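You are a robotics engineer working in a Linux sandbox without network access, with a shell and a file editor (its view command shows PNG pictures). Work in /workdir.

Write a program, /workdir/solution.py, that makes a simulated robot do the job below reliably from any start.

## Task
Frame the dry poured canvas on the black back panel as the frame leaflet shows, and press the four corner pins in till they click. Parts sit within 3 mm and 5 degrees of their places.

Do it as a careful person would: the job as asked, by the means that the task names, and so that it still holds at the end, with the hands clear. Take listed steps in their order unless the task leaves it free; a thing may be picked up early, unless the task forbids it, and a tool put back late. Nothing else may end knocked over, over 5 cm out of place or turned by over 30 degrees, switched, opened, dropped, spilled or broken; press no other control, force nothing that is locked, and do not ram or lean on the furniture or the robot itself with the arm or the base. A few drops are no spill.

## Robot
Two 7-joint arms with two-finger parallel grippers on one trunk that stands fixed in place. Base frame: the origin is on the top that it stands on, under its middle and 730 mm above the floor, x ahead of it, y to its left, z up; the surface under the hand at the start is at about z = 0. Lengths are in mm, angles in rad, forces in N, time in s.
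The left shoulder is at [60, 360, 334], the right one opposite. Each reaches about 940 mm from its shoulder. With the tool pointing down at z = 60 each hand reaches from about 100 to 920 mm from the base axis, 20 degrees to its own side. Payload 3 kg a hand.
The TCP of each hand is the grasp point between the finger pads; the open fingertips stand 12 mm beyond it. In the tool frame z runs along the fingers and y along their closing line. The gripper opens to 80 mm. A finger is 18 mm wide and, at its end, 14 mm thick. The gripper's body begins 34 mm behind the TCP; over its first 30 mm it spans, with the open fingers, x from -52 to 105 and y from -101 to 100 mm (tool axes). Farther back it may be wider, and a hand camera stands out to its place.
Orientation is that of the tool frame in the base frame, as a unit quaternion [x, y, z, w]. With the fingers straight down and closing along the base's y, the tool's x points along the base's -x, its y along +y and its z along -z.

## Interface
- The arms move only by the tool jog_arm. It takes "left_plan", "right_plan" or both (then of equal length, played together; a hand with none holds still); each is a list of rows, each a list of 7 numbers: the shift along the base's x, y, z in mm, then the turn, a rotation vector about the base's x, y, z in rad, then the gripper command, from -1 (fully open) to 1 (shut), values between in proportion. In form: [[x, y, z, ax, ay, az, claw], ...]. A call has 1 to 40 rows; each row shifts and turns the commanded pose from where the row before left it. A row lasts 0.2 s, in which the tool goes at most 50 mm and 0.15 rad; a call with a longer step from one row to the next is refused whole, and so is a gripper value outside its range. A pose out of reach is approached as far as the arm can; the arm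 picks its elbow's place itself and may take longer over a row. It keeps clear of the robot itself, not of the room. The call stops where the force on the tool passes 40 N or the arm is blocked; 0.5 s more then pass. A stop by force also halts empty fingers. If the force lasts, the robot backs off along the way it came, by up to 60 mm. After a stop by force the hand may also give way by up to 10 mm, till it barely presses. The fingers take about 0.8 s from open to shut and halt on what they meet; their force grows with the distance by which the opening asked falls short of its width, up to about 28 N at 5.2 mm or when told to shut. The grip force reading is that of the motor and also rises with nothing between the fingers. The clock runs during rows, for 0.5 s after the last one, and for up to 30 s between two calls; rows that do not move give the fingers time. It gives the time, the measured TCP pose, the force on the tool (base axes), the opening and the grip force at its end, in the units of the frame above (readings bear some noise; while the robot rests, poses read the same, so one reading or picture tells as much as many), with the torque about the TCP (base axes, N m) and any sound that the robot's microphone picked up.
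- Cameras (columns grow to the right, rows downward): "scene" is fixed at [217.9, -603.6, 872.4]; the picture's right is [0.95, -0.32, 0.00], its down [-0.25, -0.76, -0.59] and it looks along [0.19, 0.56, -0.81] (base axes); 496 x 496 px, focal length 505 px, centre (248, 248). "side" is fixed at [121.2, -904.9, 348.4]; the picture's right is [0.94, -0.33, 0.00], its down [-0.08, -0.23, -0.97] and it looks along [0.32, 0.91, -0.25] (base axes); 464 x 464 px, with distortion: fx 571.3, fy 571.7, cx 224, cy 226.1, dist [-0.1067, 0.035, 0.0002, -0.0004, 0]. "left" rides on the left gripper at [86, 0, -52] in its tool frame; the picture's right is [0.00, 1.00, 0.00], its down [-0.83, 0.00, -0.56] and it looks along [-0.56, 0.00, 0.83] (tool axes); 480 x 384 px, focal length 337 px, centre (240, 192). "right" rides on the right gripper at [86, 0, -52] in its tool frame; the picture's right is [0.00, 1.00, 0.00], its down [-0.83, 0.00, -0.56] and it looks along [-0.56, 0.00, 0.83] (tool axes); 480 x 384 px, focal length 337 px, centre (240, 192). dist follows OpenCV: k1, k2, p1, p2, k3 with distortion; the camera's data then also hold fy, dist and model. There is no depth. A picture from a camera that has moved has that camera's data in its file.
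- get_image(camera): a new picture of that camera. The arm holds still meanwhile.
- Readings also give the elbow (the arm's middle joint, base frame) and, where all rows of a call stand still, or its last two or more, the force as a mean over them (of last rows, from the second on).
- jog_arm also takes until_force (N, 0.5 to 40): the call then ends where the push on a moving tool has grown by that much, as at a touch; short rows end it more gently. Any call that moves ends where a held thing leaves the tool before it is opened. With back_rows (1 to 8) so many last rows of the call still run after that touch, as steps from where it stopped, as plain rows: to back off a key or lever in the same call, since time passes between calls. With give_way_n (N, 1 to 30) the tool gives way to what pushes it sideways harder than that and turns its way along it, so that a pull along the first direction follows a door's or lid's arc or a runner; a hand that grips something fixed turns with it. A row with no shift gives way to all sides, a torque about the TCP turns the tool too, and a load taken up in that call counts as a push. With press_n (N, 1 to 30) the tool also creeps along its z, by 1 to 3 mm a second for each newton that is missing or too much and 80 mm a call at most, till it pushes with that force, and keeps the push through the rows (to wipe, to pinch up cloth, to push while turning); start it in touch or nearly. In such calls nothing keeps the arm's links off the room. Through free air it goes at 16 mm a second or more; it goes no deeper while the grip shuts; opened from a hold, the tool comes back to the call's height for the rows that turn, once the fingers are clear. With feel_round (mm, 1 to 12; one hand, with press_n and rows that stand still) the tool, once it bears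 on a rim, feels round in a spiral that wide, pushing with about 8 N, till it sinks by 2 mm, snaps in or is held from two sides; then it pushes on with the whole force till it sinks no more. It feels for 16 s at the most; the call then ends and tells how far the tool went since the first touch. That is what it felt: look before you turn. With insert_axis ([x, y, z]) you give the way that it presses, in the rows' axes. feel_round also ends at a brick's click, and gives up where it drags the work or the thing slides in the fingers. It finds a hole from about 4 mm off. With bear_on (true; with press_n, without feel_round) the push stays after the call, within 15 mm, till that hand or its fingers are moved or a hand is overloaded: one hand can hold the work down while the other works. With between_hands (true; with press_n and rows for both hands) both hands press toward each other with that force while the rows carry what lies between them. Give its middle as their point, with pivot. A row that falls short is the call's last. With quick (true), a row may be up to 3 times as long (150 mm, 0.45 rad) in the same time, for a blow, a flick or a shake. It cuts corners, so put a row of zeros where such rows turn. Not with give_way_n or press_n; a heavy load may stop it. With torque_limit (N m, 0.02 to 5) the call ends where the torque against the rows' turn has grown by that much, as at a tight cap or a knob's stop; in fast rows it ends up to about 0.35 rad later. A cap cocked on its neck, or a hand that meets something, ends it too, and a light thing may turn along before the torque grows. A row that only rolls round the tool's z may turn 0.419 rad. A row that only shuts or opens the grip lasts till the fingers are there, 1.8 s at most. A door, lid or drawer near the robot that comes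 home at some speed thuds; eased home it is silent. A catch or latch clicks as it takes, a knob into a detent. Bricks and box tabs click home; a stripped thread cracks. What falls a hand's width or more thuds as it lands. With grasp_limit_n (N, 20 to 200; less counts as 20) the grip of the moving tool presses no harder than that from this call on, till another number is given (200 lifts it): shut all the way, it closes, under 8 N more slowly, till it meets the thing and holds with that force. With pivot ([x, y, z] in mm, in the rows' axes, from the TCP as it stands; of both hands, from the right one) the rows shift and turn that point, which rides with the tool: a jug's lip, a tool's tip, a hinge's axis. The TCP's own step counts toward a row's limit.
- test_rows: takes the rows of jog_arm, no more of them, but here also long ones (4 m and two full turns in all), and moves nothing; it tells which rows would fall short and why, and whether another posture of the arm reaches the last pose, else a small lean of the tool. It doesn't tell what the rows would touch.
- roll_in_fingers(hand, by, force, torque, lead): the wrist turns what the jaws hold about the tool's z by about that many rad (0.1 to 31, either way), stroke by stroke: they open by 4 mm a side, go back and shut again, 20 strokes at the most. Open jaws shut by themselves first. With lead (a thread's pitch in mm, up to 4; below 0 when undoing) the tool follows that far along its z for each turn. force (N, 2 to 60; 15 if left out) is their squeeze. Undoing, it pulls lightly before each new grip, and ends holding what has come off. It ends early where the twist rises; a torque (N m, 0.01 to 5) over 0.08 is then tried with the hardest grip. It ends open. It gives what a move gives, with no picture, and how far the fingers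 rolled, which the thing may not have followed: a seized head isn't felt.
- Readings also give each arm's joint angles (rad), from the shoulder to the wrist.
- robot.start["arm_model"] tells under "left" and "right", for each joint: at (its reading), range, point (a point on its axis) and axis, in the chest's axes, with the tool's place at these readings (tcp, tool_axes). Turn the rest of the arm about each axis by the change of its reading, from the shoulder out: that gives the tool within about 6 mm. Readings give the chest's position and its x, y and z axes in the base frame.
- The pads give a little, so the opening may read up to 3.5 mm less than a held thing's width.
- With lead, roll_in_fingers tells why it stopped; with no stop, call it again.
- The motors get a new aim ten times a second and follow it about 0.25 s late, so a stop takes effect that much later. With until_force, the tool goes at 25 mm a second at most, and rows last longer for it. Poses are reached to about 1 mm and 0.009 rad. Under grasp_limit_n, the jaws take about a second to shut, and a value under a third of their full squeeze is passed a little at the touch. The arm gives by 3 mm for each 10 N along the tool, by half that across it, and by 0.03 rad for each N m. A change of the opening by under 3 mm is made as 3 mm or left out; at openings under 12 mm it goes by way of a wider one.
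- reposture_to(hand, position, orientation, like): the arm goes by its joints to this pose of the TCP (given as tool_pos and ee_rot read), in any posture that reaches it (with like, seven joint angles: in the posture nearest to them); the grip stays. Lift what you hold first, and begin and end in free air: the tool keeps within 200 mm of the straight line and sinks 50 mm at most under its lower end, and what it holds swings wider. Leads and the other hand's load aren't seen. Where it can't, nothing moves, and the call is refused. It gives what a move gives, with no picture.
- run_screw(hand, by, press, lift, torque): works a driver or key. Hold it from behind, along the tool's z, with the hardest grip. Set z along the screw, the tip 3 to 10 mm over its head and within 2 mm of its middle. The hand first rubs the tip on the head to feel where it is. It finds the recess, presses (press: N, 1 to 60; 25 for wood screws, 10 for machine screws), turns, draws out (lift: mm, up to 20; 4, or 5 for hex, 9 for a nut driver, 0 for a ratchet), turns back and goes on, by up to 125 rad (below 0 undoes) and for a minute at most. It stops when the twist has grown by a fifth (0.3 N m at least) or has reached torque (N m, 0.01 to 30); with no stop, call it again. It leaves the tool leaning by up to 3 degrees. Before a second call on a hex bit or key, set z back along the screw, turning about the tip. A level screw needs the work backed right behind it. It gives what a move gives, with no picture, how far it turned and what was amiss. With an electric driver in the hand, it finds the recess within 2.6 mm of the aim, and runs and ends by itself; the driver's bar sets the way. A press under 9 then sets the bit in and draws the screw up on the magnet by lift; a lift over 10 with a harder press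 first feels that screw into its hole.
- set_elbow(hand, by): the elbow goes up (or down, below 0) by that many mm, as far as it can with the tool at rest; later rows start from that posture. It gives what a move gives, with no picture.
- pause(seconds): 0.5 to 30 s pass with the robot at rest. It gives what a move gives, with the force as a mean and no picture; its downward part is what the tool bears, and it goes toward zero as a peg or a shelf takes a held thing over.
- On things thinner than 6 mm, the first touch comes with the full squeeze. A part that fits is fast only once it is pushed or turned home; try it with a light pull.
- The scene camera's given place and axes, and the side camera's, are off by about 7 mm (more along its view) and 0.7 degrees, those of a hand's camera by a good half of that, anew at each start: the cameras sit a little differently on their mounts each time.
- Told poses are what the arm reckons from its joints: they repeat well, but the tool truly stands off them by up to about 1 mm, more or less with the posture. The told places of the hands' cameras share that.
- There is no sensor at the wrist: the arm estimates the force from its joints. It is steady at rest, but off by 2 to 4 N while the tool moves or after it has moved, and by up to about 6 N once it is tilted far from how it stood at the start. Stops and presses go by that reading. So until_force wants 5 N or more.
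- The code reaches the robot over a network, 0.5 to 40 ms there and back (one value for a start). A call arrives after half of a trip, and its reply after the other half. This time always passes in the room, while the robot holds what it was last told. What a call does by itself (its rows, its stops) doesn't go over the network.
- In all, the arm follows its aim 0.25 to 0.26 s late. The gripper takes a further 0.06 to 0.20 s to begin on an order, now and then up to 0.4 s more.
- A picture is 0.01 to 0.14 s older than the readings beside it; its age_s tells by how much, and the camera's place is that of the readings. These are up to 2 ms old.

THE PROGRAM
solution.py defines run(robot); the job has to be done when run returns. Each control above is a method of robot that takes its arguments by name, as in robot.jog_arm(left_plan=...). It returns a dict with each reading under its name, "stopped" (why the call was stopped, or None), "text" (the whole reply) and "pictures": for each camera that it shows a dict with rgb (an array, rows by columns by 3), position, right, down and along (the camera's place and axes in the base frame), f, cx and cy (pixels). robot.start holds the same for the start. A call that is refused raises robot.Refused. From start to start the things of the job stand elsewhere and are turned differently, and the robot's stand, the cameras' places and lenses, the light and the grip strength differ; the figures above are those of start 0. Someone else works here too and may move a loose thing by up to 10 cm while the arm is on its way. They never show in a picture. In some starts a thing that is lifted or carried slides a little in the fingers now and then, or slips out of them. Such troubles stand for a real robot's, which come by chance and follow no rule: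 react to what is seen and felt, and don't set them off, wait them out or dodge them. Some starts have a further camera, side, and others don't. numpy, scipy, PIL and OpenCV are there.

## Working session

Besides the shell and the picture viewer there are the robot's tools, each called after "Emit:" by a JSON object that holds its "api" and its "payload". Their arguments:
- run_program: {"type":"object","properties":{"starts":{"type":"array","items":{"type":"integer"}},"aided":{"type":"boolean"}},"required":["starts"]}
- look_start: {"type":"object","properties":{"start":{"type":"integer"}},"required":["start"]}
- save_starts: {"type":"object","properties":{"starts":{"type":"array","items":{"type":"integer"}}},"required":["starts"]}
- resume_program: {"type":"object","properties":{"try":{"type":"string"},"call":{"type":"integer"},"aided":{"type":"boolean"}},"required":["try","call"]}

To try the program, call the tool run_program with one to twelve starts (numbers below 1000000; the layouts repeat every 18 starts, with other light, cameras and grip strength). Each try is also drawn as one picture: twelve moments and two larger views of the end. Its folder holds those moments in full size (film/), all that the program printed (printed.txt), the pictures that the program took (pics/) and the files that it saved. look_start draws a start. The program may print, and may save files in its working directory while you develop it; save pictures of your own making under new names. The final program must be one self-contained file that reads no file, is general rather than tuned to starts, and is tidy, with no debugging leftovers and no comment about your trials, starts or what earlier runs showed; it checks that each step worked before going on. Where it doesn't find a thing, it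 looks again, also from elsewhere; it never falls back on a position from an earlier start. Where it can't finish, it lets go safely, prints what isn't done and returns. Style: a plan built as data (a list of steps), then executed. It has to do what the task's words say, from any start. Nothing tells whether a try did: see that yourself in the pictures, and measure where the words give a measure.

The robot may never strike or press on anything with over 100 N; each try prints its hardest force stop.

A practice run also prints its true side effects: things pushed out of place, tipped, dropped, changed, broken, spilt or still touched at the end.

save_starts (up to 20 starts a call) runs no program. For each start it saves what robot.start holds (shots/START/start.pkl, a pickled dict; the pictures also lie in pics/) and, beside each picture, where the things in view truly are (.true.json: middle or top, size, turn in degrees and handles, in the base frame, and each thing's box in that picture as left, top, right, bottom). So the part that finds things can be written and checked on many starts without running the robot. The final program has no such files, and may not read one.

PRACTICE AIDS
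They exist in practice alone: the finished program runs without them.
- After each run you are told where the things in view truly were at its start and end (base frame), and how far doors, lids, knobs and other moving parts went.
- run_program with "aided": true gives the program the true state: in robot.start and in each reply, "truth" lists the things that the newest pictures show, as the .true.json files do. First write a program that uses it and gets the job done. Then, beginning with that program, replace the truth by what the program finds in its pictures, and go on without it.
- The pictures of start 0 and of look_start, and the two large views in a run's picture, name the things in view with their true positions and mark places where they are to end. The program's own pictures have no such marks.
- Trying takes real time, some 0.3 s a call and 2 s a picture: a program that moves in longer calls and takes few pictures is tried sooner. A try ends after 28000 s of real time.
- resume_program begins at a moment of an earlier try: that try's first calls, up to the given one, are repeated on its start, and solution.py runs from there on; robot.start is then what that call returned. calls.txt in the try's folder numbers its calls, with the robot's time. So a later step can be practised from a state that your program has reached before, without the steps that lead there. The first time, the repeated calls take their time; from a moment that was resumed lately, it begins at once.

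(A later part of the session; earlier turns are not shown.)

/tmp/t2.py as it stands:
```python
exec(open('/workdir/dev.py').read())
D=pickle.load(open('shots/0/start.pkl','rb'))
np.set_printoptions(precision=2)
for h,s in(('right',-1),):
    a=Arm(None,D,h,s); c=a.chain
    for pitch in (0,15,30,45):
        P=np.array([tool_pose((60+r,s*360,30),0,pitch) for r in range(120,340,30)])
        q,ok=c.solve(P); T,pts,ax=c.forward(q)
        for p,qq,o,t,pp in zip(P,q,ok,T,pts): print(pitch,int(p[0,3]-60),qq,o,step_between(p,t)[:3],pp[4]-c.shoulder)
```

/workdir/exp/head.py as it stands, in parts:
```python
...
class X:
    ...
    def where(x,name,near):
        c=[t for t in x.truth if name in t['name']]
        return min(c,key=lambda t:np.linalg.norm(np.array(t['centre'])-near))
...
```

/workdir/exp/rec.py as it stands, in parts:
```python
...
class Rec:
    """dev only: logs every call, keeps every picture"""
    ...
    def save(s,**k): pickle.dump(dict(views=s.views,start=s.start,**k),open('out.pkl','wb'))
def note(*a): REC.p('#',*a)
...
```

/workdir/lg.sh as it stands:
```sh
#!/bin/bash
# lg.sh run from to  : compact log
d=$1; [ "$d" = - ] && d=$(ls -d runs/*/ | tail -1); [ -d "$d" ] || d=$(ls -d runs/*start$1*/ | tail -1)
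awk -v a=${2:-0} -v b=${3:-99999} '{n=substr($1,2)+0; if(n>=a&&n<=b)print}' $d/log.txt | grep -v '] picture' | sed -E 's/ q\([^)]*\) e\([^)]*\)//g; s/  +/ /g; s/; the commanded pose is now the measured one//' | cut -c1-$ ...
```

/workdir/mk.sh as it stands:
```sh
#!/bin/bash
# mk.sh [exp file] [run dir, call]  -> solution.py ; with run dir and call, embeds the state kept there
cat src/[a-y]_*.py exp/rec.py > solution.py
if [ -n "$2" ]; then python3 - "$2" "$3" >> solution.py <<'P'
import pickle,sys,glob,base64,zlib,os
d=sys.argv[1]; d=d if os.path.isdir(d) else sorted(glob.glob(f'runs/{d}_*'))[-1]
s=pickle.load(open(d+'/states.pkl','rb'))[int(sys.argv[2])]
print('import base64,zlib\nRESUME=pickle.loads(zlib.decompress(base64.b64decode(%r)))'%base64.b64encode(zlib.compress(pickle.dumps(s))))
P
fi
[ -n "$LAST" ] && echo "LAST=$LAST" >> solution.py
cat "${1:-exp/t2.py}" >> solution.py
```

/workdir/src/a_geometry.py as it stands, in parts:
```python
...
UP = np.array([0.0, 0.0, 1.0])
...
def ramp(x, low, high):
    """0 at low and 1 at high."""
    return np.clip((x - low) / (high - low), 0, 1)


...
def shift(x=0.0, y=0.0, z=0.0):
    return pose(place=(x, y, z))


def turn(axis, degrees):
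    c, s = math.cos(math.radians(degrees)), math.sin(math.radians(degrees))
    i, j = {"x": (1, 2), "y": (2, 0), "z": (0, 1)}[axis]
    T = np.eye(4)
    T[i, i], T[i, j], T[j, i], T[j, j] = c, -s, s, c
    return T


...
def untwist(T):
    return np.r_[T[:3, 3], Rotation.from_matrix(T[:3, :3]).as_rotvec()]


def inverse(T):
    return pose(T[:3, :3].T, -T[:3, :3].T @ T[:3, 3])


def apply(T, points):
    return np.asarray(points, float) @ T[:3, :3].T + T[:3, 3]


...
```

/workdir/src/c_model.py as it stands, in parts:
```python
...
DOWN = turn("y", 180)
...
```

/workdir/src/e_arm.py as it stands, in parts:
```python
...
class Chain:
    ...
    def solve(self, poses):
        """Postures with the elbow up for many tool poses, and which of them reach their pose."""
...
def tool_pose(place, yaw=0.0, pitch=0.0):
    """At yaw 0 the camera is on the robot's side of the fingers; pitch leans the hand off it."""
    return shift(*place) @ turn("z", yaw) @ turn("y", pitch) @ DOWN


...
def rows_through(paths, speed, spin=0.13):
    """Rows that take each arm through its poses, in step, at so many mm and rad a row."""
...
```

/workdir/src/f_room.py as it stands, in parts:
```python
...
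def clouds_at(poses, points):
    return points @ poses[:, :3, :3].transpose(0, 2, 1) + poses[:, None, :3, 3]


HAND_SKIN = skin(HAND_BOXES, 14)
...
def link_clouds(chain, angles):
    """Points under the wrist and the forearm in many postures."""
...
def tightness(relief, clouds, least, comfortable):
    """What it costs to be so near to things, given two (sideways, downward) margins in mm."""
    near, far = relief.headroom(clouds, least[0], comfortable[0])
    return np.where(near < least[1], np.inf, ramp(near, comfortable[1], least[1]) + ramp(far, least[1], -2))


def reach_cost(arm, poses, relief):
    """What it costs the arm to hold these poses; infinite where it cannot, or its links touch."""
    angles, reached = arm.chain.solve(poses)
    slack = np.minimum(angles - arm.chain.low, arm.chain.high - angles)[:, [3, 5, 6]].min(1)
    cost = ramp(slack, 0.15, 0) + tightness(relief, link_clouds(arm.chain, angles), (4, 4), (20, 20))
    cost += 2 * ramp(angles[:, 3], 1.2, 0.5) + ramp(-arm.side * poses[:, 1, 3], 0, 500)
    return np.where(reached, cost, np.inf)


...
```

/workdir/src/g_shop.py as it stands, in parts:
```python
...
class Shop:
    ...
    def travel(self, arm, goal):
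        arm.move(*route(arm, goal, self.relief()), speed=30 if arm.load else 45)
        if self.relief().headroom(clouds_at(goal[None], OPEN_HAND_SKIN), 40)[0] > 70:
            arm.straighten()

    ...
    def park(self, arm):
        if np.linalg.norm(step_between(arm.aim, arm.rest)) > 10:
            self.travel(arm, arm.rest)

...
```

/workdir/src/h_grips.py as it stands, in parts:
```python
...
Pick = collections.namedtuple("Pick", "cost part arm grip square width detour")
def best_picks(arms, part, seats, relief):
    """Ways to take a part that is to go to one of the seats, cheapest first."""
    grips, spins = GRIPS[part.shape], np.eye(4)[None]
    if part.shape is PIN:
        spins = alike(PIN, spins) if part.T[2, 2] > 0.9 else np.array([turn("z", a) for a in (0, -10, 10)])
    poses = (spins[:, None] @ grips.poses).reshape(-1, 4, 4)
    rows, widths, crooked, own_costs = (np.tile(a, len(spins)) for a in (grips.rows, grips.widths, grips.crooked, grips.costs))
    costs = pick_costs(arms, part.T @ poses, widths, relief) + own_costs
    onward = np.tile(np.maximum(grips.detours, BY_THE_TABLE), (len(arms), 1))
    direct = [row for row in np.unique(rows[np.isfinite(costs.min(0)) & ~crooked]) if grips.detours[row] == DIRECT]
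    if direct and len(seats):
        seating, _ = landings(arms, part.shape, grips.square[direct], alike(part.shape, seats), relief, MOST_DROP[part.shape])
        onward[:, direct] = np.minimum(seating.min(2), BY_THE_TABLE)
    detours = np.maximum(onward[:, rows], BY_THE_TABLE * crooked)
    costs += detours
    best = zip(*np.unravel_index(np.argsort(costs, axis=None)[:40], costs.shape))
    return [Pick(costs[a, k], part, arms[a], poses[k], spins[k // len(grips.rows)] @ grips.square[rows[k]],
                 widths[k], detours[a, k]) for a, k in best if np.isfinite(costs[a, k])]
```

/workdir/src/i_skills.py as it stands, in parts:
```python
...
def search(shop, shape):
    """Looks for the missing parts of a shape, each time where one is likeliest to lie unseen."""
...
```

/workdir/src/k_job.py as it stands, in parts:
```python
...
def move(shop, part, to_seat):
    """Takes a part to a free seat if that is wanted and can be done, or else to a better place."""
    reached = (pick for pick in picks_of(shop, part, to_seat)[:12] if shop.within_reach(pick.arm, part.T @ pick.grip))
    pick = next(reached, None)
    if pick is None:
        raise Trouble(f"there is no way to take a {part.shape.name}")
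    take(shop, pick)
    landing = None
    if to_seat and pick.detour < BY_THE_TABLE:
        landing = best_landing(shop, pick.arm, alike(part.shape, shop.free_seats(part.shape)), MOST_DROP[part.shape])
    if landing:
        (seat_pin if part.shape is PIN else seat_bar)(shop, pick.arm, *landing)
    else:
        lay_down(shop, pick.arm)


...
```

```bash
cd /workdir; cat > exp/e7.py <<'E'
import re
def probe(arm,T,d,step=4,n=34):
    rows=rows_through({arm:[shift(0,0,max(0,200-T[2,3]))@T,T]},400,1.5)[arm]; k=len(rows)
    rows+=[[*(np.array(d)*step).tolist(),0,0,0,rows[0][6]]]*min(n,40-k)
    t=arm.robot.test_rows(**{arm.name+'_plan':rows})['text']
    m=re.search(r'\(row (\d+): ([^;]*); short by ([\d.]+) mm and ([\d.]+)',t)
    if not m: return None,t[:40]
    return shift(*np.array(d)*step*(int(m[1])-k))@T,'%s row %d short %s %s'%(m[2][:40],int(m[1])-k,m[3],m[4])
def run(robot):
    R=Rec(robot); shop=Shop(R); out=[]
    for a in shop.arms: shop.park(a)
    L,Rr=shop.left,shop.right
    L.move(tool_pose((330,0,300)))
    c=Rr.chain.shoulder
    for z in (35,120):
      for bearing in (10,50):
        for yaw,pitch in ((0,0),(-45,0),(-90,0),(90,0),(180,0),(-90,35),(-90,-20),(0,35),(180,35),(90,35)):
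            u=np.array([math.cos(math.radians(bearing)),math.sin(math.radians(bearing)),0])
            T,why=probe(L,tool_pose(c*(1,1,0)+u*240+z*UP,yaw+bearing,pitch),-u)
            if T is None: note('L',z,bearing,yaw,pitch,why); continue
            P=apply(T,HAND_SKIN); dist=np.linalg.norm(P[:,:2]-c[:2],axis=1); k=dist.argmin()
            note('L',z,bearing,yaw,pitch,why,'tcp %.0f skin %.0f at'%(math.dist(T[:2,3],c[:2]),dist[k]),HAND_SKIN[k],'z %.0f'%P[k,2]); out.append(('L',T,why))
    for y in (0,-60):
      for yaw,pitch in ((0,0),(-90,0),(90,0),(180,0),(0,35),(180,35)):
            T,why=probe(L,tool_pose((230,y,35),yaw,pitch),(-1,0,0))
            if T is None: note('M',y,yaw,pitch,why); continue
            P=apply(T,HAND_SKIN); note('M',y,yaw,pitch,why,'tcp %.0f skin %.0f'%(T[0,3],P[:,0].min())); out.append(('M',T,why))
    shop.park(L)
    # hand to hand: bar along y at (380,0,250)
    for roll,lean in ((45,0),(45,20),(45,40),(0,0)):
        B=shift(400,0,220)@turn('z',90)
        G=B@turn('x',roll)@turn('y',-lean)@DOWN
        (q,),(ok,)=Rr.chain.solve(G[None])
        for flip in (0,180):
            Gr=B@turn('x',roll)@turn('y',-lean)@turn('z',flip)@DOWN
            Gl=B@shift(170)@turn('x',-roll)@turn('y',lean)@turn('z',180+flip)@DOWN
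            try:
                shop.park(L); Rr.gap=20; shop.travel(Rr,Gr); L.gap=36; L.move(tool_pose((400,300,320),90-180*(flip==0)))
                T,why=probe(L,Gl,(0,-1,0),5,32)
                note('H',roll,lean,flip,why,T is not None and T[1,3])
            except Trouble as e: note('H',roll,lean,flip,e)
    R.save(out=out)
E
./mk.sh exp/e7.py
```

```text
(no output)
```

Emit:
{"api": "run_program", "payload": {"starts": [213], "aided": true}}

```text
start 213: the program ran to its end; ended at 146 s after 89 calls; force stops 0; side effects: none; picture: runs/022_start213/film.png
truly, at the start (base frame, mm): canvas spacer middle [293.0, -332.0, 25.0], turned -90.0 degrees; canvas spacer middle [238.0, -332.0, 25.0], turned -90.0 degrees; dry poured canvas middle [413.0, -332.0, 51.0], turned -90.0 degrees; lower frame rail middle [373.0, 122.0, 29.0], turned -1.0 degrees; upper frame rail middle [353.0, 171.0, 29.0], turned 0.0 degrees; lower frame rail middle [353.0, 229.0, 29.0], turned 0.0 degrees; upper frame rail middle [353.0, 287.0, 29.0], turned 0.0 degrees; corner pin middle [273.0, -438.0, 12.0], turned -88.0 degrees; corner pin middle [223.0, -172.0, 17.0], turned 148.0 degrees; corner pin middle [170.0, -319.0, 5.0], turned -17.0 degrees; corner pin middle [489.0, -87.0, 17.0], turned -26.0 degrees; frame leaflet middle [611.0, -137.0, 133.0], turned -90.0 degrees; back panel middle [353.0, -52.0, 21.0], turned -90.0 degrees; framing board middle [353.0, -52.0, 28.0], turned -90.0 degrees; folded purple paint shirt middle [339.0, -557.0, 31.0], turned -89.0 degrees; folded teal paint shirt middle [338.0, -565.0, 10.0], turned -91.0 degrees
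truly, at the end (base frame, mm): canvas spacer middle [293.0, -332.0, 25.0], turned -90.0 degrees; canvas spacer middle [238.0, -332.0, 25.0], turned -90.0 degrees; dry poured canvas middle [413.0, -332.0, 51.0], turned -90.0 degrees; lower frame rail middle [373.0, 122.0, 29.0], turned -1.0 degrees; upper frame rail middle [353.0, 171.0, 29.0], turned 0.0 degrees; lower frame rail middle [353.0, 229.0, 29.0], turned 0.0 degrees; upper frame rail middle [353.0, 287.0, 29.0], turned 0.0 degrees; corner pin middle [273.0, -438.0, 12.0], turned -88.0 degrees; corner pin middle [223.0, -172.0, 17.0], turned 148.0 degrees; corner pin middle [170.0, -319.0, 5.0], turned -17.0 degrees; corner pin middle [489.0, -87.0, 17.0], turned -26.0 degrees; back panel middle [353.0, -52.0, 21.0], turned -90.0 degrees; framing board middle [353.0, -52.0, 28.0], turned -90.0 degrees; frame leaflet middle [611.0, -137.0, 133.0], turned -90.0 degrees; yellow paint shirt middle [369.0, 471.0, 36.0], its own corners (two of the hem, then the upper outer ends) [[373.0, 392.0, 5.0], [365.0, 464.0, 5.0], [467.0, 520.0, 5.0], [292.0, 416.0, 5.0]], the middle of its top edge [392.0, 555.0, 9.0], 20% lying open; laundry tray middle [378.0, 468.0, 25.0], turned 0.0 degrees
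```

```bash
cd /workdir; W=170 ./lg.sh - | grep '#' | sed 's/the arm would meet the robot.s body/BODY/'
```

```text
[5] # L 35 10 0 0 BODY row 8 short 3.0 0.0 tcp 208 skin 96 at [112. -5.7 -70. ] z 105
[6] # L 35 10 -45 0 BODY row 21 short 7.0 0.0 tcp 156 skin 77 at [ 34. -104. -110.] z 145
[7] # L 35 10 -90 0 BODY row 10 short 6.0 0.0 tcp 200 skin 96 at [ 0. -104. -60.] z 95
[8] # L 35 10 90 0 BODY row -1 short 68.0 0.349 tcp 244 skin 140 at [ 0. 104. -60.] z 95
[9] # L 35 10 180 0 BODY row 23 short 5.0 0.0 tcp 148 skin 92 at [-56. 6.7 -75. ] z 110
[10] # L 35 10 -90 35 the arm is stretched row -1 short 42.0 0.192 tcp 244 skin 140 at [ 23. -104. -31.] z 74
[11] # L 35 10 -90 -20 BODY row 11 short 7.0 0.0 tcp 196 skin 92 at [ -11.5 -104. -31. ] z 68
[12] # L 35 10 0 35 BODY row 23 short 4.0 0.0 tcp 148 skin 97 at [112. -5.7 -70. ] z 157
[13] # L 35 10 180 35 the arm would meet the other arm row -1 short 63.0 0.559 tcp 244 skin 74 at [ -47. 6.7 -230. ] z 196
[14] # L 35 10 90 35 the arm would meet the other arm row -1 short 12.0 0.07 tcp 244 skin 140 at [ 23. 104. -31.] z 74
[15] # L 35 50 0 0 BODY row 8 short 6.0 0.0 tcp 208 skin 96 at [112. -5.7 -70. ] z 105
[16] # L 35 50 -45 0 BODY row 19 short 4.0 0.0 tcp 164 skin 83 at [ 34. -104. -110.] z 145
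[17] # L 35 50 -90 0 BODY row 9 short 4.0 0.0 tcp 204 skin 100 at [ 0. -104. -60.] z 95
[18] # L 35 50 90 0 BODY row -1 short 84.0 0.89 tcp 244 skin 140 at [ 0. 104. -60.] z 95
[19] # L 35 50 180 0 BODY row 22 short 5.0 0.0 tcp 152 skin 96 at [-56. -6.7 -42. ] z 77
[20] # L 35 50 -90 35 BODY row 10 short 3.0 0.0 tcp 200 skin 96 at [ 23. -104. -31.] z 74
[21] # L 35 50 -90 -20 BODY row 10 short 5.0 0.0 tcp 200 skin 96 at [ -11.5 -104. -31. ] z 68
[22] # L 35 50 0 35 BODY row 22 short 4.0 0.0 tcp 152 skin 101 at [112. -5.7 -70. ] z 157
[23] # L 35 50 180 35 the arm would meet the other arm row -1 short 25.0 0.244 tcp 244 skin 74 at [ -47. -6.7 -230. ] z 196
[24] # L 35 50 90 35 BODY row -1 short 60.0 0.646 tcp 244 skin 140 at [ 23. 104. -31.] z 74
[25] # L 120 10 0 0 the arm would meet the other arm row 14 short 4.0 0.0 tcp 184 skin 72 at [112. 5.7 -70. ] z 190
[26] # L 120 10 -45 0 the arm would meet the other arm row 17 short 4.0 0.0 tcp 172 skin 89 at [ 34. -104. -110.] z 230
[27] # L 120 10 -90 0 the arm would meet the other arm row 18 short 3.0 0.0 tcp 168 skin 64 at [ 0. -104. -60.] z 180
[28] # L 120 10 90 0 BODY row -1 short 68.0 0.349 tcp 244 skin 140 at [ 0. 104. -60.] z 180
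[29] # L 120 10 180 0 the arm would meet the other arm row 20 short 4.0 0.0 tcp 160 skin 104 at [-56. 6.7 -75. ] z 195
[30] # L 120 10 -90 35 the arm is stretched row -1 short 42.0 0.192 tcp 244 skin 140 at [ 23. -104. -31.] z 159
[31] # L 120 10 -90 -20 BODY row 13 short 6.0 0.0 tcp 188 skin 84 at [ -11.5 -104. -31. ] z 153
[32] # L 120 10 0 35 the arm would meet the other arm row 34 short 5.0 0.0 tcp 104 skin 53 at [112. -5.7 -70. ] z 242
[33] # L 120 10 180 35 the arm would meet the other arm row -1 short 63.0 0.559 tcp 244 skin 74 at [ -47. 6.7 -230. ] z 281
[34] # L 120 10 90 35 the arm would meet the other arm row -1 short 12.0 0.07 tcp 244 skin 140 at [ 23. 104. -31.] z 159
[35] # L 120 50 0 0 the arm would meet the other arm row 11 short 3.0 0.0 tcp 196 skin 84 at [112. 5.7 -70. ] z 190
[36] # L 120 50 -45 0 the arm would meet the other arm row 20 short 4.0 0.0 tcp 160 skin 80 at [ 34. -104. -110.] z 230
[37] # L 120 50 -90 0 the arm would meet the other arm row 19 short 6.0 0.0 tcp 164 skin 60 at [ 0. -104. -60.] z 180
[38] # L 120 50 90 0 BODY row -1 short 84.0 0.89 tcp 244 skin 140 at [ 0. 104. -60.] z 180
[39] # L 120 50 180 0 the arm would meet the other arm row 21 short 7.0 0.0 tcp 156 skin 100 at [-56. -6.7 -86. ] z 206
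[40] # L 120 50 -90 35 BODY row 11 short 3.0 0.0 tcp 196 skin 92 at [ 23. -104. -31.] z 159
[41] # L 120 50 -90 -20 BODY row 12 short 4.0 0.0 tcp 192 skin 88 at [ -11.5 -104. -31. ] z 153
[42] # L 120 50 0 35 the arm would meet the other arm row 32 short 4.0 0.0 tcp 112 skin 61 at [112. 5.7 -70. ] z 242
[43] # L 120 50 180 35 the arm would meet the other arm row -1 short 25.0 0.244 tcp 244 skin 74 at [ -47. -6.7 -230. ] z 281
[44] # L 120 50 90 35 BODY row -1 short 60.0 0.646 tcp 244 skin 140 at [ 23. 104. -31.] z 159
[45] # M 0 0 0 BODY row 25 short 4.0 0.0 tcp 130 skin 18
[46] # M 0 -90 0 BODY row 25 short 5.0 0.0 tcp 130 skin 26
[47] # M 0 90 0 BODY row 20 short 4.0 0.0 tcp 150 skin 46
[48] # M 0 180 0 BODY row -2 short 11.0 0.244 tcp 238 skin 182
[49] # M 0 0 35 every row is in reach
[50] # M 0 180 35 BODY row 15 short 3.0 0.0 tcp 170 skin -0
[51] # M -60 0 0 every row is in reach
[52] # M -60 -90 0 every row is in reach
[53] # M -60 90 0 BODY row 14 short 4.0 0.0 tcp 174 skin 70
[54] # M -60 180 0 BODY row -2 short 16.0 0.332 tcp 238 skin 182
[55] # M -60 0 35 every row is in reach
[56] # M -60 180 35 BODY row 29 short 3.0 0.0 tcp 114 skin -56
[60] # H 45 0 0 every row is in reach False
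[65] # H 45 0 180 every row is in reach False
[69] # H 45 20 0 every row is in reach False
[74] # H 45 20 180 every row is in reach False
[79] # H 45 40 0 every row is in reach False
[84] # H 45 40 180 every row is in reach False
[85] # H 0 0 0 the left arm stopped short (out of reach)
[89] # H 0 0 180 the arm would meet the other arm row 17 short 7.0 0.0 85.0
```

```bash
cd /workdir; cat > exp/e8.py <<'E'
def run(robot):
    R=Rec(robot); shop=Shop(R)
    for a in shop.arms: shop.park(a)
    L=shop.left
    def elbow(by=200):
        try:
            r=R.set_elbow(hand='left',by=by); L.readings.update(r); note(r['text'][:200].replace('\n',' '))
        except R.Refused as e: pass
        note('natural',L.chain.solve(L.aim[None])[0][0],'miss',deg(inverse(L.aim)@L.T))
    L.move(tool_pose((330,0,300))); elbow()
    rows=rows_through({L:[tool_pose((296,-318,120),100)]},100,0.4)[L]
    note(R.test_rows(left_plan=rows)['text'])
    rows=rows_through({L:[tool_pose((238,0,120),90),tool_pose((238,0,120),180)]},100,0.4)[L]
    note(R.test_rows(left_plan=rows)['text'])
    L.move(tool_pose((330,0,200),90)); elbow()
    L.move(tool_pose((330,0,200),150)); elbow()
    L.move(tool_pose((330,0,200),90)); L.move(tool_pose((330,0,200),0)); elbow()
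    L.move(tool_pose((330,0,200),-90)); elbow(); elbow()
    L.move(tool_pose((330,0,200),-90,40)); elbow()
    L.move(tool_pose((330,0,200),0,40)); elbow()
    L.move(tool_pose((330,0,200),90,40)); elbow()
    L.move(tool_pose((330,0,200),90,0)); elbow()
    L.move(tool_pose((296,-318,120),100)); elbow()
    R.save()
def deg(T): return untwist(T)*[1,1,1,57.3,57.3,57.3]
E
./mk.sh exp/e8.py
```

```text
(no output)
```

Emit:
{"api": "run_program", "payload": {"starts": [213], "aided": true}}

```text
start 213: the program crashed; ended at 20 s after 10 calls; force stops 0; side effects: none; picture: runs/023_start213/film.png
truly, at the start (base frame, mm): canvas spacer middle [293.0, -332.0, 25.0], turned -90.0 degrees; canvas spacer middle [238.0, -332.0, 25.0], turned -90.0 degrees; dry poured canvas middle [413.0, -332.0, 51.0], turned -90.0 degrees; lower frame rail middle [373.0, 122.0, 29.0], turned -1.0 degrees; upper frame rail middle [353.0, 171.0, 29.0], turned 0.0 degrees; lower frame rail middle [353.0, 229.0, 29.0], turned 0.0 degrees; upper frame rail middle [353.0, 287.0, 29.0], turned 0.0 degrees; corner pin middle [273.0, -438.0, 12.0], turned -88.0 degrees; corner pin middle [223.0, -172.0, 17.0], turned 148.0 degrees; corner pin middle [170.0, -319.0, 5.0], turned -17.0 degrees; corner pin middle [489.0, -87.0, 17.0], turned -26.0 degrees; frame leaflet middle [611.0, -137.0, 133.0], turned -90.0 degrees; back panel middle [353.0, -52.0, 21.0], turned -90.0 degrees; framing board middle [353.0, -52.0, 28.0], turned -90.0 degrees; folded purple paint shirt middle [339.0, -557.0, 31.0], turned -89.0 degrees; folded teal paint shirt middle [338.0, -565.0, 10.0], turned -91.0 degrees
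truly, at the end (base frame, mm): canvas spacer middle [293.0, -332.0, 25.0], turned -90.0 degrees; canvas spacer middle [238.0, -332.0, 25.0], turned -90.0 degrees; dry poured canvas middle [413.0, -332.0, 51.0], turned -90.0 degrees; lower frame rail middle [373.0, 122.0, 29.0], turned -1.0 degrees; upper frame rail middle [353.0, 171.0, 29.0], turned 0.0 degrees; lower frame rail middle [353.0, 229.0, 29.0], turned 0.0 degrees; upper frame rail middle [353.0, 287.0, 29.0], turned 0.0 degrees; corner pin middle [273.0, -438.0, 12.0], turned -88.0 degrees; corner pin middle [223.0, -172.0, 17.0], turned 148.0 degrees; corner pin middle [170.0, -319.0, 5.0], turned -17.0 degrees; corner pin middle [489.0, -87.0, 17.0], turned -26.0 degrees; back panel middle [353.0, -52.0, 21.0], turned -90.0 degrees; framing board middle [353.0, -52.0, 28.0], turned -90.0 degrees; frame leaflet middle [611.0, -137.0, 133.0], turned -90.0 degrees
Traceback (most recent call last):
  File "solution.py", line 1822, in run
    L.move(tool_pose((330,0,200),150)); elbow()
    ~~~~~~^^^^^^^^^^^^^^^^^^^^^^^^^^^^
  File "solution.py", line 875, in move
    return drive({self: poses}, speed, **options)
  File "solution.py", line 935, in drive
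    raise Trouble(f"the {first.name} arm stopped short ({reply['stopped'] or 'out of reach'})")
<run_path>.Trouble: the left arm stopped short (out of reach)
```

```bash
cd /workdir; grep -v '] test' $(ls -d runs/*/ | tail -1)/log.txt | tail -n +3 | sed -E 's/ F\([^)]*\) w[0-9.]+//' | cut -c1-400
```

```text
[3] rep park/straighten  t=10 L0 p(479.8 399.7 600.0) q(-0.1 -0.3 -0.0 1.7 -0.0 1.7 -0.1) e(30 358 659) 
[4] jog   t=14 L15 p(328.9 0.8 299.7) q(0.2 -0.3 0.7 2.4 0.3 1.0 0.7) e(4 315 653) 
[5] set elbow  t=15 L0 p(330.6 0.6 299.8) q(0.4 -0.3 0.5 2.4 0.2 1.0 0.8) e(24 331 657) 
[5] # t: 14.9 left_tool_pos: [330.6, 0.6, 299.8] left_ee_rot: [0.0, 1.0, 0.0, 0.0] left_contact_force: [-0.7, -1.4, -0.1] left_torque: [-0.01, -0.09, 0.06] left_gripper_width: 80.0 left_gripper_force: 0.1 l
[5] # natural [ 0.9 -0.3  0.   2.4  0.   1.   0.9] miss [-0.8  0.4  0.1  0.  -0.  -0. ]
[6] # left hand would fall short: row 4, 5 (row 4: the arm would meet the robot's body; short by 6.0 mm and 0.035 rad; another posture of the arm reaches the last pose)
[7] # left hand would fall short: row 5, 6, 7, 8 (row 5: the arm would meet the robot's body; short by 0.0 mm and 0.157 rad; another posture of the arm reaches the last pose)
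[8] jog   t=18 L13 p(330.0 0.6 200.0) q(-0.5 -0.4 1.4 2.5 0.6 0.8 2.1) e(-7 236 629) 
[9] set elbow  t=19 L0 p(330.0 0.6 200.3) q(-0.5 -0.4 1.4 2.5 0.6 0.8 2.1) e(-7 237 629) 
[9] # t: 19.0 left_tool_pos: [330.0, 0.6, 200.3] left_ee_rot: [-0.707, 0.708, 0.001, 0.001] left_contact_force: [-0.3, -0.9, 0.0] left_torque: [0.13, -0.05, 0.08] left_gripper_width: 80.0 left_gripper_force
[9] # natural [-0.7  0.8  1.7  2.5 -1.   1.  -3.1] miss [-0.5 -0.  -0.3  0.  -0.1  0.1]
[10] jog   t=20 L9 p(329.8 0.8 199.5) q(-0.6 -1.0 1.5 2.4 1.1 1.2 2.1) e(-111 146 512) 
```

```bash
cd /workdir; python3 - <<'E'
def sub(f,a,b,n=1):
    s=open(f).read(); assert a in s,(f,a); open(f,'w').write(s.replace(a,b,n))
sub('src/f_room.py','''    cost = ramp(slack, 0.15, 0) + tightness(relief, link_clouds(arm.chain, angles), (4, 4), (20, 20))
    cost += 2 * ramp(angles[:, 3], 1.2, 0.5) + ramp(-arm.side * poses[:, 1, 3], 0, 500)
    return np.where(reached, cost, np.inf)
''','''    links, hand = link_clouds(arm.chain, angles), clouds_at(poses, HAND_SKIN[::3])
    own, other = arm.chain.shoulder[:2], arm.chain.shoulder[:2] * (1, -1)
    off_columns = np.min([np.linalg.norm(cloud[..., :2] - column, axis=2).min(1)
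                          for cloud, column in ((hand, own), (hand, other), (links, other))], 0)
    cost = ramp(slack, 0.15, 0) + ramp(off_columns, 125, 105) + tightness(relief, links, (4, 4), (20, 20))
    cost += 2 * ramp(angles[:, 3], 1.2, 0.5) + ramp(-arm.side * poses[:, 1, 3], 0, 500)
    return np.where(reached & (off_columns > 105), cost, np.inf)
''')
sub('src/h_grips.py','''    best = zip(*np.unravel_index(np.argsort(costs, axis=None)[:40], costs.shape))
    return [Pick(costs[a, k], part, arms[a], poses[k], spins[k // len(grips.rows)] @ grips.square[rows[k]],
                 widths[k], detours[a, k]) for a, k in best if np.isfinite(costs[a, k])]
''','''    picks, hands = [], clouds_at(poses, np.array([(0, 0, -150), (100, 0, -60)]))
    while len(picks) < 12 and np.isfinite(costs.min()):
        a, k = np.unravel_index(costs.argmin(), costs.shape)
        square = spins[k // len(grips.rows)] @ grips.square[rows[k]]
        picks.append(Pick(costs[a, k], part, arms[a], poses[k], square, widths[k], detours[a, k]))
        costs[a, abs(hands - hands[k]).max((1, 2)) < 30] = np.inf
    return picks
''')
sub('src/h_grips.py','"""Ways to take a part that is to go to one of the seats, cheapest first."""','"""Different ways to take a part that is to go to one of the seats, cheapest first."""')
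sub('src/k_job.py','to_seat)[:12] if','to_seat) if')
E
python3 /tmp/p1.py $(seq 0 17)
```

```text
L0 u[141  56]:R6.9(o60/p0/k20;T) 12s 61,-118:R6.9(l0E/k10;T) 122,-85:R5.5(l0E;T) -153,40:L4.4(l0;T) -50,-127:L7.6(l0E/k10;T)
L1 s[ 58 385]:L8.8(o-37/p0;H) 15s -158,14:R1.1(l32) 123,-137:R5.9(l0/k20;T) -171,-374:NONE 16,-182:L6.3(l0E;T)
L2 l[-42 182]:R2.9(o24/p0) 11s 143,-52:L5.9(l0f;T) 139,-23:L5.7(l-38fs;T) 151,-98:NONE -151,-341:NONE
L3 u[139  28]:L4.0(o60/p0/k10) 11s 20,-133:R8.0(l0E/k10;T) 47,-180:R5.8(l0E;T) 184,-118:L10.6(l0E;T) -140,-99:L5.3(l-38fs;T)
L4 s[-158 -243]:R11.5(o60/p-40/k10;T) 14s -119,-127:L5.6(l0E;T) 181,-31:NONE 0,135:R1.4(l39) 5,-122:NONE
L5 14s -120,-162:L6.3(l0E;T) -145,71:R4.7(l32/k10) -167,-300:NONE 124,34:R6.7(l0/k20;T)
L6 s[ -12 -371]:L7.7(o40/p15;T) s[-132 -305]:L3.5(o59/p-30) 11s -67,-178:L6.7(l0E;T) -124,-162:L4.7(l12;T) 44,136:L5.2(l0E;T) 109,-166:R5.2(l0E;T)
L7 u[  0 338]:L2.6(o56/p-10) 7s 151,-105:R0.6(l39) -147,-38:R4.7(l24f;T) -122,-135:L6.0(l-8fs/k10;T) -155,-275:L7.2(l-35;T)
L8 s[-178 -264]:L8.8(o37/p0;H) 7s -198,-171:R3.5(l32) -119,-18:L5.2(l0E;T) -158,-74:R5.2(l0E;T) -148,128:R5.5(l0E;T)
L9 10s -132,99:R5.7(l-38fs;T) 21,-385:R0.3(l39) -137,-354:L2.4(l39) 119,-145:R5.1(l-23fs;T)
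L10 6s -12,-134:R8.6(l0E/k10;T) -120,-373:R8.7(l60/k20;T) 141,57:L5.9(l-38fs;T) 158,77:L6.4(l0E;T)
L11 s[-114 -279]:L3.5(o33/p-20) 7s 74,-157:NONE -162,-240:NONE 142,11:L6.7(l-38fs/k10;T) -72,-118:NONE
L12 s[ 172 -284]:R11.2(o-37/p0/k20;H) u[-62 349]:L2.5(o56/p-10) 8s 158,-60:L1.4(l39) -9,-131:NONE 43,-126:R8.1(l0E/k10;T) -76,-377:L6.6(l-38fs;T)
L13 u[-35 377]:NONE 8s 94,-121:R7.8(l0E/k10;T) -87,129:R1.6(l52) -151,76:L5.3(l0/k10;T) 157,15:L7.2(l0E;T)
L14 11s -64,-126:NONE -22,-123:R7.7(l0E/k10;T) 150,34:L1.5(l32) 143,-12:L7.6(l-20/k20;T)
L15 s[-115 -280]:L4.8(o59/p-30) 13s -130,-119:L4.8(l12;T) -183,-268:NONE -80,-385:NONE 135,-35:R5.5(l0E;T)
L16 20s -123,73:L1.0(l39) 143,-177:R3.8(l32/k10) 155,-35:L1.2(l39) -65,-384:L3.4(l39/k10)
L17 s[ -61 -287]:NONE s[-115 -279]:NONE 13s -5,-137:L7.7(l0E/k10;T) -141,4:L4.5(l0f;T) -107,-133:L5.9(l0E;T) -127,-54:L1.7(l32)
```

```bash
cd /workdir; ./mk.sh
```

```text
(no output)
```

Emit:
{"api": "run_program", "payload": {"starts": [214], "aided": true}}

```text
start 214: the program ran to its end; ended at 4055 s after 1340 calls; force stops 0; side effects: none; picture: runs/024_start214/film.png
truly, at the start (base frame, mm): canvas spacer middle [293.0, -232.0, 25.0], turned -90.0 degrees; canvas spacer middle [218.0, -217.0, 25.0], turned 88.0 degrees; dry poured canvas middle [413.0, -232.0, 51.0], turned -90.0 degrees; lower frame rail middle [336.0, 183.0, 29.0], turned -3.0 degrees; upper frame rail middle [375.0, 279.0, 29.0], turned 175.0 degrees; lower frame rail middle [353.0, 329.0, 29.0], turned 0.0 degrees; upper frame rail middle [443.0, 413.0, 29.0], turned -175.0 degrees; corner pin middle [496.0, -129.0, 17.0], turned 18.0 degrees; corner pin middle [287.0, -337.0, 12.0], turned -92.0 degrees; corner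 pin middle [229.0, 121.0, 17.0], turned 94.0 degrees; corner pin middle [509.0, 13.0, 12.0], turned -27.0 degrees; frame leaflet middle [647.0, 48.0, 133.0], turned -90.0 degrees; framing board middle [353.0, 48.0, 28.0], turned -90.0 degrees; back panel middle [353.0, 48.0, 21.0], turned -90.0 degrees; folded purple paint shirt middle [339.0, -457.0, 31.0], turned -89.0 degrees; yellow paint shirt middle [369.0, 571.0, 36.0], its own corners (two of the hem, then the upper outer ends) [[373.0, 492.0, 5.0], [365.0, 564.0, 5.0], [467.0, 620.0, 5.0], [292.0, 516.0, 5.0]], the middle of its top edge [392.0, 655.0, 9.0], 20% lying open
truly, at the end (base frame, mm): canvas spacer middle [392.0, 49.0, 34.0], turned -90.0 degrees; canvas spacer middle [315.0, 48.0, 34.0], turned 90.0 degrees; dry poured canvas middle [353.0, 49.0, 46.0], turned -90.0 degrees; lower frame rail middle [444.0, 48.0, 38.0], turned 90.0 degrees; upper frame rail middle [353.0, 138.0, 38.0], turned -180.0 degrees; lower frame rail middle [264.0, 48.0, 38.0], turned -89.0 degrees; upper frame rail middle [354.0, -42.0, 38.0], turned -180.0 degrees; corner pin middle [496.0, -129.0, 17.0], turned 18.0 degrees; corner pin middle [453.0, 187.0, 18.0], turned 1.0 degrees; corner pin middle [443.0, 139.0, 39.0], turned 100.0 degrees; corner pin middle [263.0, 138.0, 47.0], turned 43.0 degrees; back panel middle [354.0, 48.0, 21.0], turned -90.0 degrees; framing board middle [353.0, 48.0, 28.0], turned -90.0 degrees; frame leaflet middle [647.0, 48.0, 133.0], turned -90.0 degrees; yellow paint shirt middle [369.0, 571.0, 36.0], its own corners (two of the hem, then the upper outer ends) [[373.0, 492.0, 5.0], [365.0, 564.0, 5.0], [467.0, 620.0, 5.0], [292.0, 516.0, 5.0]], the middle of its top edge [392.0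, 655.0, 9.0], 20% lying open; laundry tray middle [378.0, 568.0, 25.0], turned 0.0 degrees
Giving up: it was tried too often. Not done: press the four corner pins in; take the hands clear.
```

```bash
cd /workdir; W=150 ./lg.sh - 38 | grep -E '#|stopped|sound|REFUSED|fall' | grep -v STATE | head -120
```

```text
[40] # sighted canvas 0.81 [ 60.5 -279.9 50.5] up 1.00 level 0
[40] # sighted upper rail 0.92 [ 22.7 230. 28.5] up 1.00 level 0
[40] # sighted upper rail 0.91 [ 90.6 363.8 29.3] up 1.00 level 0
[40] # sighted lower rail 0.86 [ 0.6 280. 28.5] up 1.00 level 0
[40] # sighted lower rail 0.86 [-16.6 134.1 28.6] up 1.00 level 0
[40] # sighted spacer 0.88 [-134.8 -264.8 23.9] up 1.00 level 0
[40] # sighted spacer 0.86 [ -59.6 -279.6 24.4] up 1.00 level 0
[40] # sighted pin 0.82 [ 143.1 -177.1 17.1] up 0.15 level 0
[40] # sighted pin 0.80 [155.8 -35.3 12.9] up 0.47 level 0
[40] # sighted pin 0.78 [ -65.5 -384.6 11.9] up 0.44 level 0
[40] # sighted pin 0.69 [-123.5 72.9 19.3] up 0.10 level 0
[47] # inspect spacer 0.76 [-0.7 0.1 0.6 0.9 -0.5 -0.3] true-est [-0.8 0.5 0.6] tilt 0 at [-134.9 -265.5 24.4] misfit 283.4
[48] # PICK spacer [-134.9 -265.5 24.4] L0.4(o0/p0 k0 d0.0)
[50] # last_look spacer 0.62 [ 0.6 0.2 0. -0. 0. -0. ] true-est [-0.6 -0.1 0.6] tilt 0
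[56] # look_at_load spacer 0.56 [ 0.1 -1.2 -1.7 1.1 -0.1 0.1] true-est [-0.9 -0.5 1.7] tilt 0
[57] # LAND 0.0
[59] # look_at_load spacer 0.66 [ 0.1 -0.1 -0.3 -0.6 -0.1 0.2] true-est [-1.1 -0.5 1.9] tilt 1
[59] # seen_shift back panel 0.72 [ 0.3 -0.4 -0. 0. 0. -0.1] 
[61] jog seat_bar/touch {'until_force': 10} t=155 L11 p(312.7 46.2 52.0) F(0.9 -0.4 0.6) w19.3 stopped in row 8 (left hand): the force on the tool cha
[70] # inspect spacer 0.81 [-0.4 -1.2 0.3 0.6 0.2 0.3] true-est [-0.9 0.6 0.2] tilt 0 at [-38.5 -0.8 33.8] misfit 2.1
[76] # inspect spacer 0.79 [-0.7 0.2 0. 0.5 0.1 0. ] true-est [-1. 0.2 0.6] tilt 0 at [ -59.8 -280.3 24.4] misfit 281.2
[77] # PICK spacer [ -59.8 -280.3 24.4] L0.8(o0/p0 k0 d0.0)
[79] # last_look spacer 0.69 [ 0.3 0.5 0. 0. 0. -0.1] true-est [-0.5 -0.1 0.6] tilt 0
[85] # look_at_load spacer 0.65 [-0.6 -1.4 -1.3 0.4 -0.2 -0.1] true-est [-0.7 -0.3 1.5] tilt 0
[86] # LAND 0.0
[88] # look_at_load spacer 0.59 [-0.4 0.1 0.2 -0.3 0.2 0.1] true-est [-1.3 0.7 1.9] tilt 0
[88] # seen_shift back panel 0.73 [ 0.4 -0.7 -0. 0. -0. 0.1] 
[90] jog seat_bar/touch {'until_force': 10} t=200 L11 p(393.1 48.8 52.3) F(-1.8 -0.7 -1.0) w19.3 stopped in row 8 (left hand): the force on the tool c
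[100] # inspect spacer 0.83 [0.2 0.7 0.1 0.5 0.3 0.1] true-est [-0.2 0.3 0.4] tilt 0 at [39.7 -0.4 33.6] misfit 0.9
[107] # inspect canvas 0.77 [ 0.2 -0.4 -0.5 -0.3 -0.1 0. ] true-est [-1.4 0. 1. ] tilt 0 at [ 60.7 -280.2 50. ] misfit 286.8
[111] # last_look canvas 0.54 [-0.6 1.4 -0. 0. 0. -0.3] true-est [-0.8 -1.4 1. ] tilt 0
[117] # lay_canvas canvas 0.39 [-0. -2.3 -0.2 -0.8 -0.2 0.6] true-est [-1.5 2.2 -0.3] tilt 0
[129] # inspect canvas 0.74 [-0.4 0.9 0.9 0.4 -0.2 0.1] true-est [-0.1 -0.1 -0.4] tilt 0 at [-0.4 0.9 46.4] misfit 2.0
[139] # inspect lower rail 0.89 [ 0.3 -0.4 0. -0.6 0.1 0. ] true-est [-0.5 0.3 0.4] tilt 0 at [-16.8 134.5 28.6] misfit 240.4
[140] # PICK lower rail [-16.8 134.5 28.6] L1.6(o-42/p0 k0 d0.8)
[142] # last_look lower rail 0.85 [-0.1 0.6 -0. 0. 0. -0.1] true-est [-0.6 0.9 0.4] tilt 0
[148] # look_at_load lower rail 0.72 [ 0.3 0.3 0.2 -0.1 -0.2 -0.4] true-est [-0.5 0.8 -0.3] tilt 0
[148] # LAND None
[151] # look_at_load lower rail 0.72 [ 0.8 -0.3 -0.3 0.5 0.3 0.5] true-est [1.1 0.5 0.5] tilt 1
[153] jog lay_down/touch {'until_force': 6} t=346 L4 p(175.4 -173.4 35.7) F(-1.6 -2.1 1.1) w19.8 stopped in row 4 (left hand): the force on the tool c
[165] # inspect lower rail 0.85 [-2.1 -2.6 -0.5 0.2 -0. -0.2] true-est [-0.2 0.1 0.5] tilt 0 at [-177.4 -177.1 16.5] misfit 198.9
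[166] # PICK lower rail [-177.4 -177.1 16.5] L1.6(o27/p10 k0 d0.8)
[168] # last_look lower rail 0.87 [ 0.4 0.5 -0. -0. 0. -0. ] true-est [ 0.2 -0.2 0.5] tilt 0
[174] # look_at_load lower rail 0.47 [ 0. -0.1 -0.1 0.1 0.4 0. ] true-est [ 0.3 -0.3 0.6] tilt 0
[175] # LAND 8.998491955127722
[177] # look_at_load lower rail 0.42 [ 0. 0.3 3.7 -0.3 -2.1 -0.4] true-est [-0.2 0.4 -2.8] tilt 1
[177] # seen_shift back panel 0.00 [0. 0. 0. 0. 0. 0.] 
[188] # inspect lower rail 0.90 [ 0.9 1.4 -0.4 0.5 -0.2 0.3] true-est [-0.9 0.6 0.4] tilt 0 at [91.4 -0.9 37.6] misfit 2.2
[195] # inspect lower rail 0.90 [ 0.6 -0. 0.5 -0.8 0.1 -0. ] true-est [-1.4 0.9 -0. ] tilt 0 at [ 1.2 279.9 29. ] misfit 390.0
[196] # PICK lower rail [ 1.2 279.9 29. ] L1.7(o-3/p-20 k0 d0.8)
[198] # last_look lower rail 0.84 [ 0.7 -0.3 -0. -0. -0. -0. ] true-est [-2.1 1.2 -0. ] tilt 0
[204] # look_at_load lower rail 0.67 [-0.6 -0.6 -0.2 0.3 -0.1 -0.1] true-est [-1. 0.7 0.4] tilt 0
[205] # LAND 8.073654481873302
[207] # look_at_load lower rail 0.67 [-1.3 0.4 0.6 -0. 0.7 0.4] true-est [ 0.6 0.5 -0.1] tilt 0
[207] # seen_shift back panel 0.00 [0. 0. 0. 0. 0. 0.] 
[219] # inspect lower rail 0.91 [ 0.8 0.6 -0.5 0.3 -0. 0.2] true-est [-0.1 0.7 0.5] tilt 0 at [-89.4 -0.8 37.5] misfit 1.4
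[225] jog inspect/close_views t=497 L16 p(511.7 440.9 157.1) F(2.2 -2.7 0.6) w80.0 stopped in row 15 (left hand): the arm was blocked (hand on somethi
[225] # SAYS Trying again: the left arm stopped short (stopped in row 15 (left hand): the arm was blocked (hand on something outside)).
[231] # inspect upper rail 0.87 [ 0.6 0.9 -0.9 -0.6 -0.5 -0.1] true-est [-1.2 -0. 0.6] tilt 0 at [ 91. 364.8 28.4] misfit 298.8
[232] # PICK upper rail [ 91. 364.8 28.4] L1.4(o-24/p0 k0 d0.7)
[234] # last_look upper rail 0.75 [-0.5 0.7 -0. -0. 0. -0.1] true-est [-0.7 -0.6 0.6] tilt 0
[240] # look_at_load upper rail 0.76 [-0.2 0.6 0.7 -0.9 -0.2 0.1] true-est [-0.2 -0.3 -0.1] tilt 0
[241] # LAND 8.222638466667046
[243] # look_at_load upper rail 0.71 [ 0.1 0.4 0.1 0.4 -0.1 0.1] true-est [-0.3 -1.1 -0.7] tilt 1
[243] # seen_shift back panel 0.00 [0. 0. 0. 0. 0. 0.] 
[256] # inspect upper rail 0.93 [ 1.3 -0.4 -0.4 -0.6 -0.1 -0.1] true-est [-0.9 0.3 0.4] tilt 0 at [ 1.3 -90.4 37.6] misfit 1.6
[264] # inspect upper rail 0.90 [ 0.6 -0.2 -0.2 0.2 -0. -0.1] true-est [-0.4 0.6 0.7] tilt 0 at [ 22.1 230.2 28.3] misfit 151.6
[265] # PICK upper rail [ 22.1 230.2 28.3] L1.6(o-42/p0 k0 d0.8)
[267] # last_look upper rail 0.82 [-0. 0.4 -0. 0. -0. -0. ] true-est [-0.4 1. 0.7] tilt 0
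[273] # look_at_load upper rail 0.79 [ 0.3 0.3 -0.9 -0.4 0.4 -0.1] true-est [-0. 0.3 1.3] tilt 0
[274] # LAND 8.018921040347134
[276] # look_at_load upper rail 0.76 [-0.2 0.4 0.3 0.1 0.1 0. ] true-est [-0.4 1.3 1.4] tilt 1
[276] # seen_shift back panel 0.00 [-1. -0.5 0. -0. -0. -0.2] 
[288] # inspect upper rail 0.81 [-1. 1.5 -0.7 0.2 -0.1 0.1] true-est [-1.4 1.3 0.7] tilt 0 at [ 1. 88.5 37.3] misfit 2.0
[294] # inspect pin 0.72 [ 2.4 -0. -0.1 -1.4 -0.7 0.2] true-est [-0.7 0.1 0.1] tilt 83 at [-123.7 72.8 16.9] misfit 76.3
[295] # PICK pin [-123.7 72.8 16.9] L1.3(l45 k0 d0.2)
[297] # last_look pin 0.72 [-0. 0.2 0.6 -0.2 -0. -0. ] true-est [-0.2 0.6 -0. ] tilt 83
[303] # look_at_load pin 0.65 [-0.4 0.5 -0.4 -1.7 0.1 0. ] true-est [-0.7 1.1 0.5] tilt 84
[304] # LAND 7.593638801182888
[306] # look_at_load pin 0.74 [ 3.2 -0. -0.7 -0. -0.1 -0. ] true-est [-0.5 3.7 1.1] tilt 1
[306] # seen_shift upper rail 0.72 [ 0.3 -0. 0. 0. 0. -0.1] true-est [-1.1 1.3 0.7] tilt 0
[308] jog seat_pin/touch {'until_force': 6} t=663 L18 p(446.5 149.5 101.8) F(-2.9 -0.4 -0.2) w13.4 stopped in row 5 (left hand): the force on the tool
[310] # look_at_load pin 0.69 [-0.3 -0. 0.2 0.1 1.1 -0. ] true-est [-0.4 3.9 0.8] tilt 1
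[310] # seen_shift upper rail 0.74 [ 0.6 0.8 0. -0. 0. -0. ] true-est [-0.8 2.1 0.7] tilt 0
[312] jog seat_pin/touch {'until_force': 6} t=667 L18 p(448.9 149.0 101.3) F(-2.3 0.0 1.0) w13.4 stopped in row 5 (left hand): the force on the tool c
[314] # look_at_load pin 0.71 [-0. 0.1 0.1 0.1 0.5 0. ] true-est [-0.3 3.8 0.3] tilt 0
[314] # seen_shift upper rail 0.67 [ 0.4 0.9 -0. -0. 0. -0.1] true-est [-0. 2.2 0.7] tilt 0
[316] jog seat_pin/touch {'until_force': 6} t=671 L18 p(447.4 150.8 101.4) F(-2.1 0.2 1.6) w13.4 stopped in row 5 (left hand): the force on the tool c
[318] # look_at_load pin 0.69 [ 0.6 0.2 0.2 -0.1 0.5 -0. ] true-est [-0. 4.4 0.8] tilt 0
[318] # seen_shift upper rail 0.77 [ 0.3 0.6 -0. 0. 0. -0. ] true-est [-0. 1.9 0.7] tilt 0
[320] jog seat_pin/touch {'until_force': 6} t=674 L18 p(444.9 152.1 101.3) F(-2.7 -0.1 0.4) w13.4 stopped in row 4 (left hand): the force on the tool 
[322] # look_at_load pin 0.74 [ 0.3 -0.3 0.1 -0.1 -0.4 0. ] true-est [-0.6 4.6 0.5] tilt 1
[322] # seen_shift upper rail 0.78 [ 0.4 0.8 -0. -0. 0. -0. ] true-est [0.1 2.1 0.7] tilt 0
[324] jog seat_pin/touch {'until_force': 6} t=678 L18 p(444.0 150.5 101.1) F(-2.0 -0.5 0.2) w13.4 stopped in row 4 (left hand): the force on the tool 
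[326] # look_at_load pin 0.74 [-0.3 0.4 0. 0. 0.3 -0. ] true-est [-0.8 4.8 0.4] tilt 0
[326] # seen_shift upper rail 0.67 [ 0.2 0.5 -0. -0. 0. -0.1] true-est [-0.2 1.8 0.7] tilt 0
[328] jog seat_pin/touch {'until_force': 6} t=683 L18 p(445.2 147.7 85.1) F(-1.5 0.6 -0.8) w13.4 stopped in row 13 (left hand): the force on the tool 
[336] # inspect pin 0.54 [ 4.3 1.2 12.1 9. 0.5 -173.3] true-est [-0.4 5.2 8.4] tilt 1 at [90. 85.5 56.6] misfit 18.6
[337] test within_reach/reaches left hand would fall short: row 18 (row 18: joint 1, 7 at its end (1 is at the shoulder); short by 6.0 mm and 0.0 rad;
[338] # PICK pin [90. 85.5 56.6] L0.0(l90 k0 d0.0)
[340] # last_look pin 0.16 [ 0.4 -2.8 -0. 0. 0. 0. ] true-est [-3.2 5.3 8.5] tilt 1
[340] # SAYS Trying again: a pin has been moved.
[363] # sighted pin 0.34 [155.2 -42.7 19.2] up 0.59 level 0
[363] # sighted pin 0.46 [ 142.9 -175.7 25.6] up 0.30 level 12
[363] # sighted pin 0.41 [ 143. -176.6 25.9] up 0.36 level 45
[371] # sighted pin 0.33 [ -63.6 -383.5 21.8] up 0.66 level 0
[371] # sighted pin 0.64 [ 149.5 -186.9 36.3] up -0.19 level 12
[378] # inspect pin 0.56 [ 0.7 -0.1 -1.4 1.2 2.6 -0.6] true-est [-1.2 0.2 0.4] tilt 65 at [156.7 -35.5 11.6] misfit 98.3
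[379] # PICK pin [156.7 -35.5 11.6] L2.3(l32 k0 d1.1)
[381] # last_look pin 0.59 [0. 1.5 0.4 0.3 0. 0. ] true-est [-0.2 1.5 0.2] tilt 65
[387] # look_at_load pin 0.73 [ 1.1 -0.1 -0. -2.5 1.8 -0. ] true-est [0.7 1.5 1.9] tilt 65
[388] # LAND 14.362778760017946
[390] # look_at_load pin 0.68 [-1.3 0.1 -0.6 0.4 -2.7 0. ] true-est [-0.4 0.9 1.1] tilt 1
[390] # seen_shift upper rail 0.82 [ 2.5 1.3 0. 0. -0. -0.3] true-est [1.1 2.6 0.7] tilt 0
[392] jog seat_pin/touch {'until_force': 6} t=919 L15 p(265.5 139.5 87.6) F(-0.3 -1.1 3.3) w13.7 stopped in row 13 (left hand): the force on the tool 
[400] # inspect pin 0.26 [ 7.3 -3.8 6. -15. 6. 136. ] true-est [ 5.8 -0.7 14.5] tilt 5 at [-98.2 89.6 50.5] misfit 17.8
[400] # SAYS Trying again: a pin is not where it was.
[408] # sighted pin 0.49 [-188.3 -10. 17.5] up -0.45 level 0
[408] # sighted pin 0.44 [-200.7 -23.8 10. ] up 0.34 level 12
[408] # sighted pin 0.44 [-201.1 -24. 9.9] up 0.34 level 45
```

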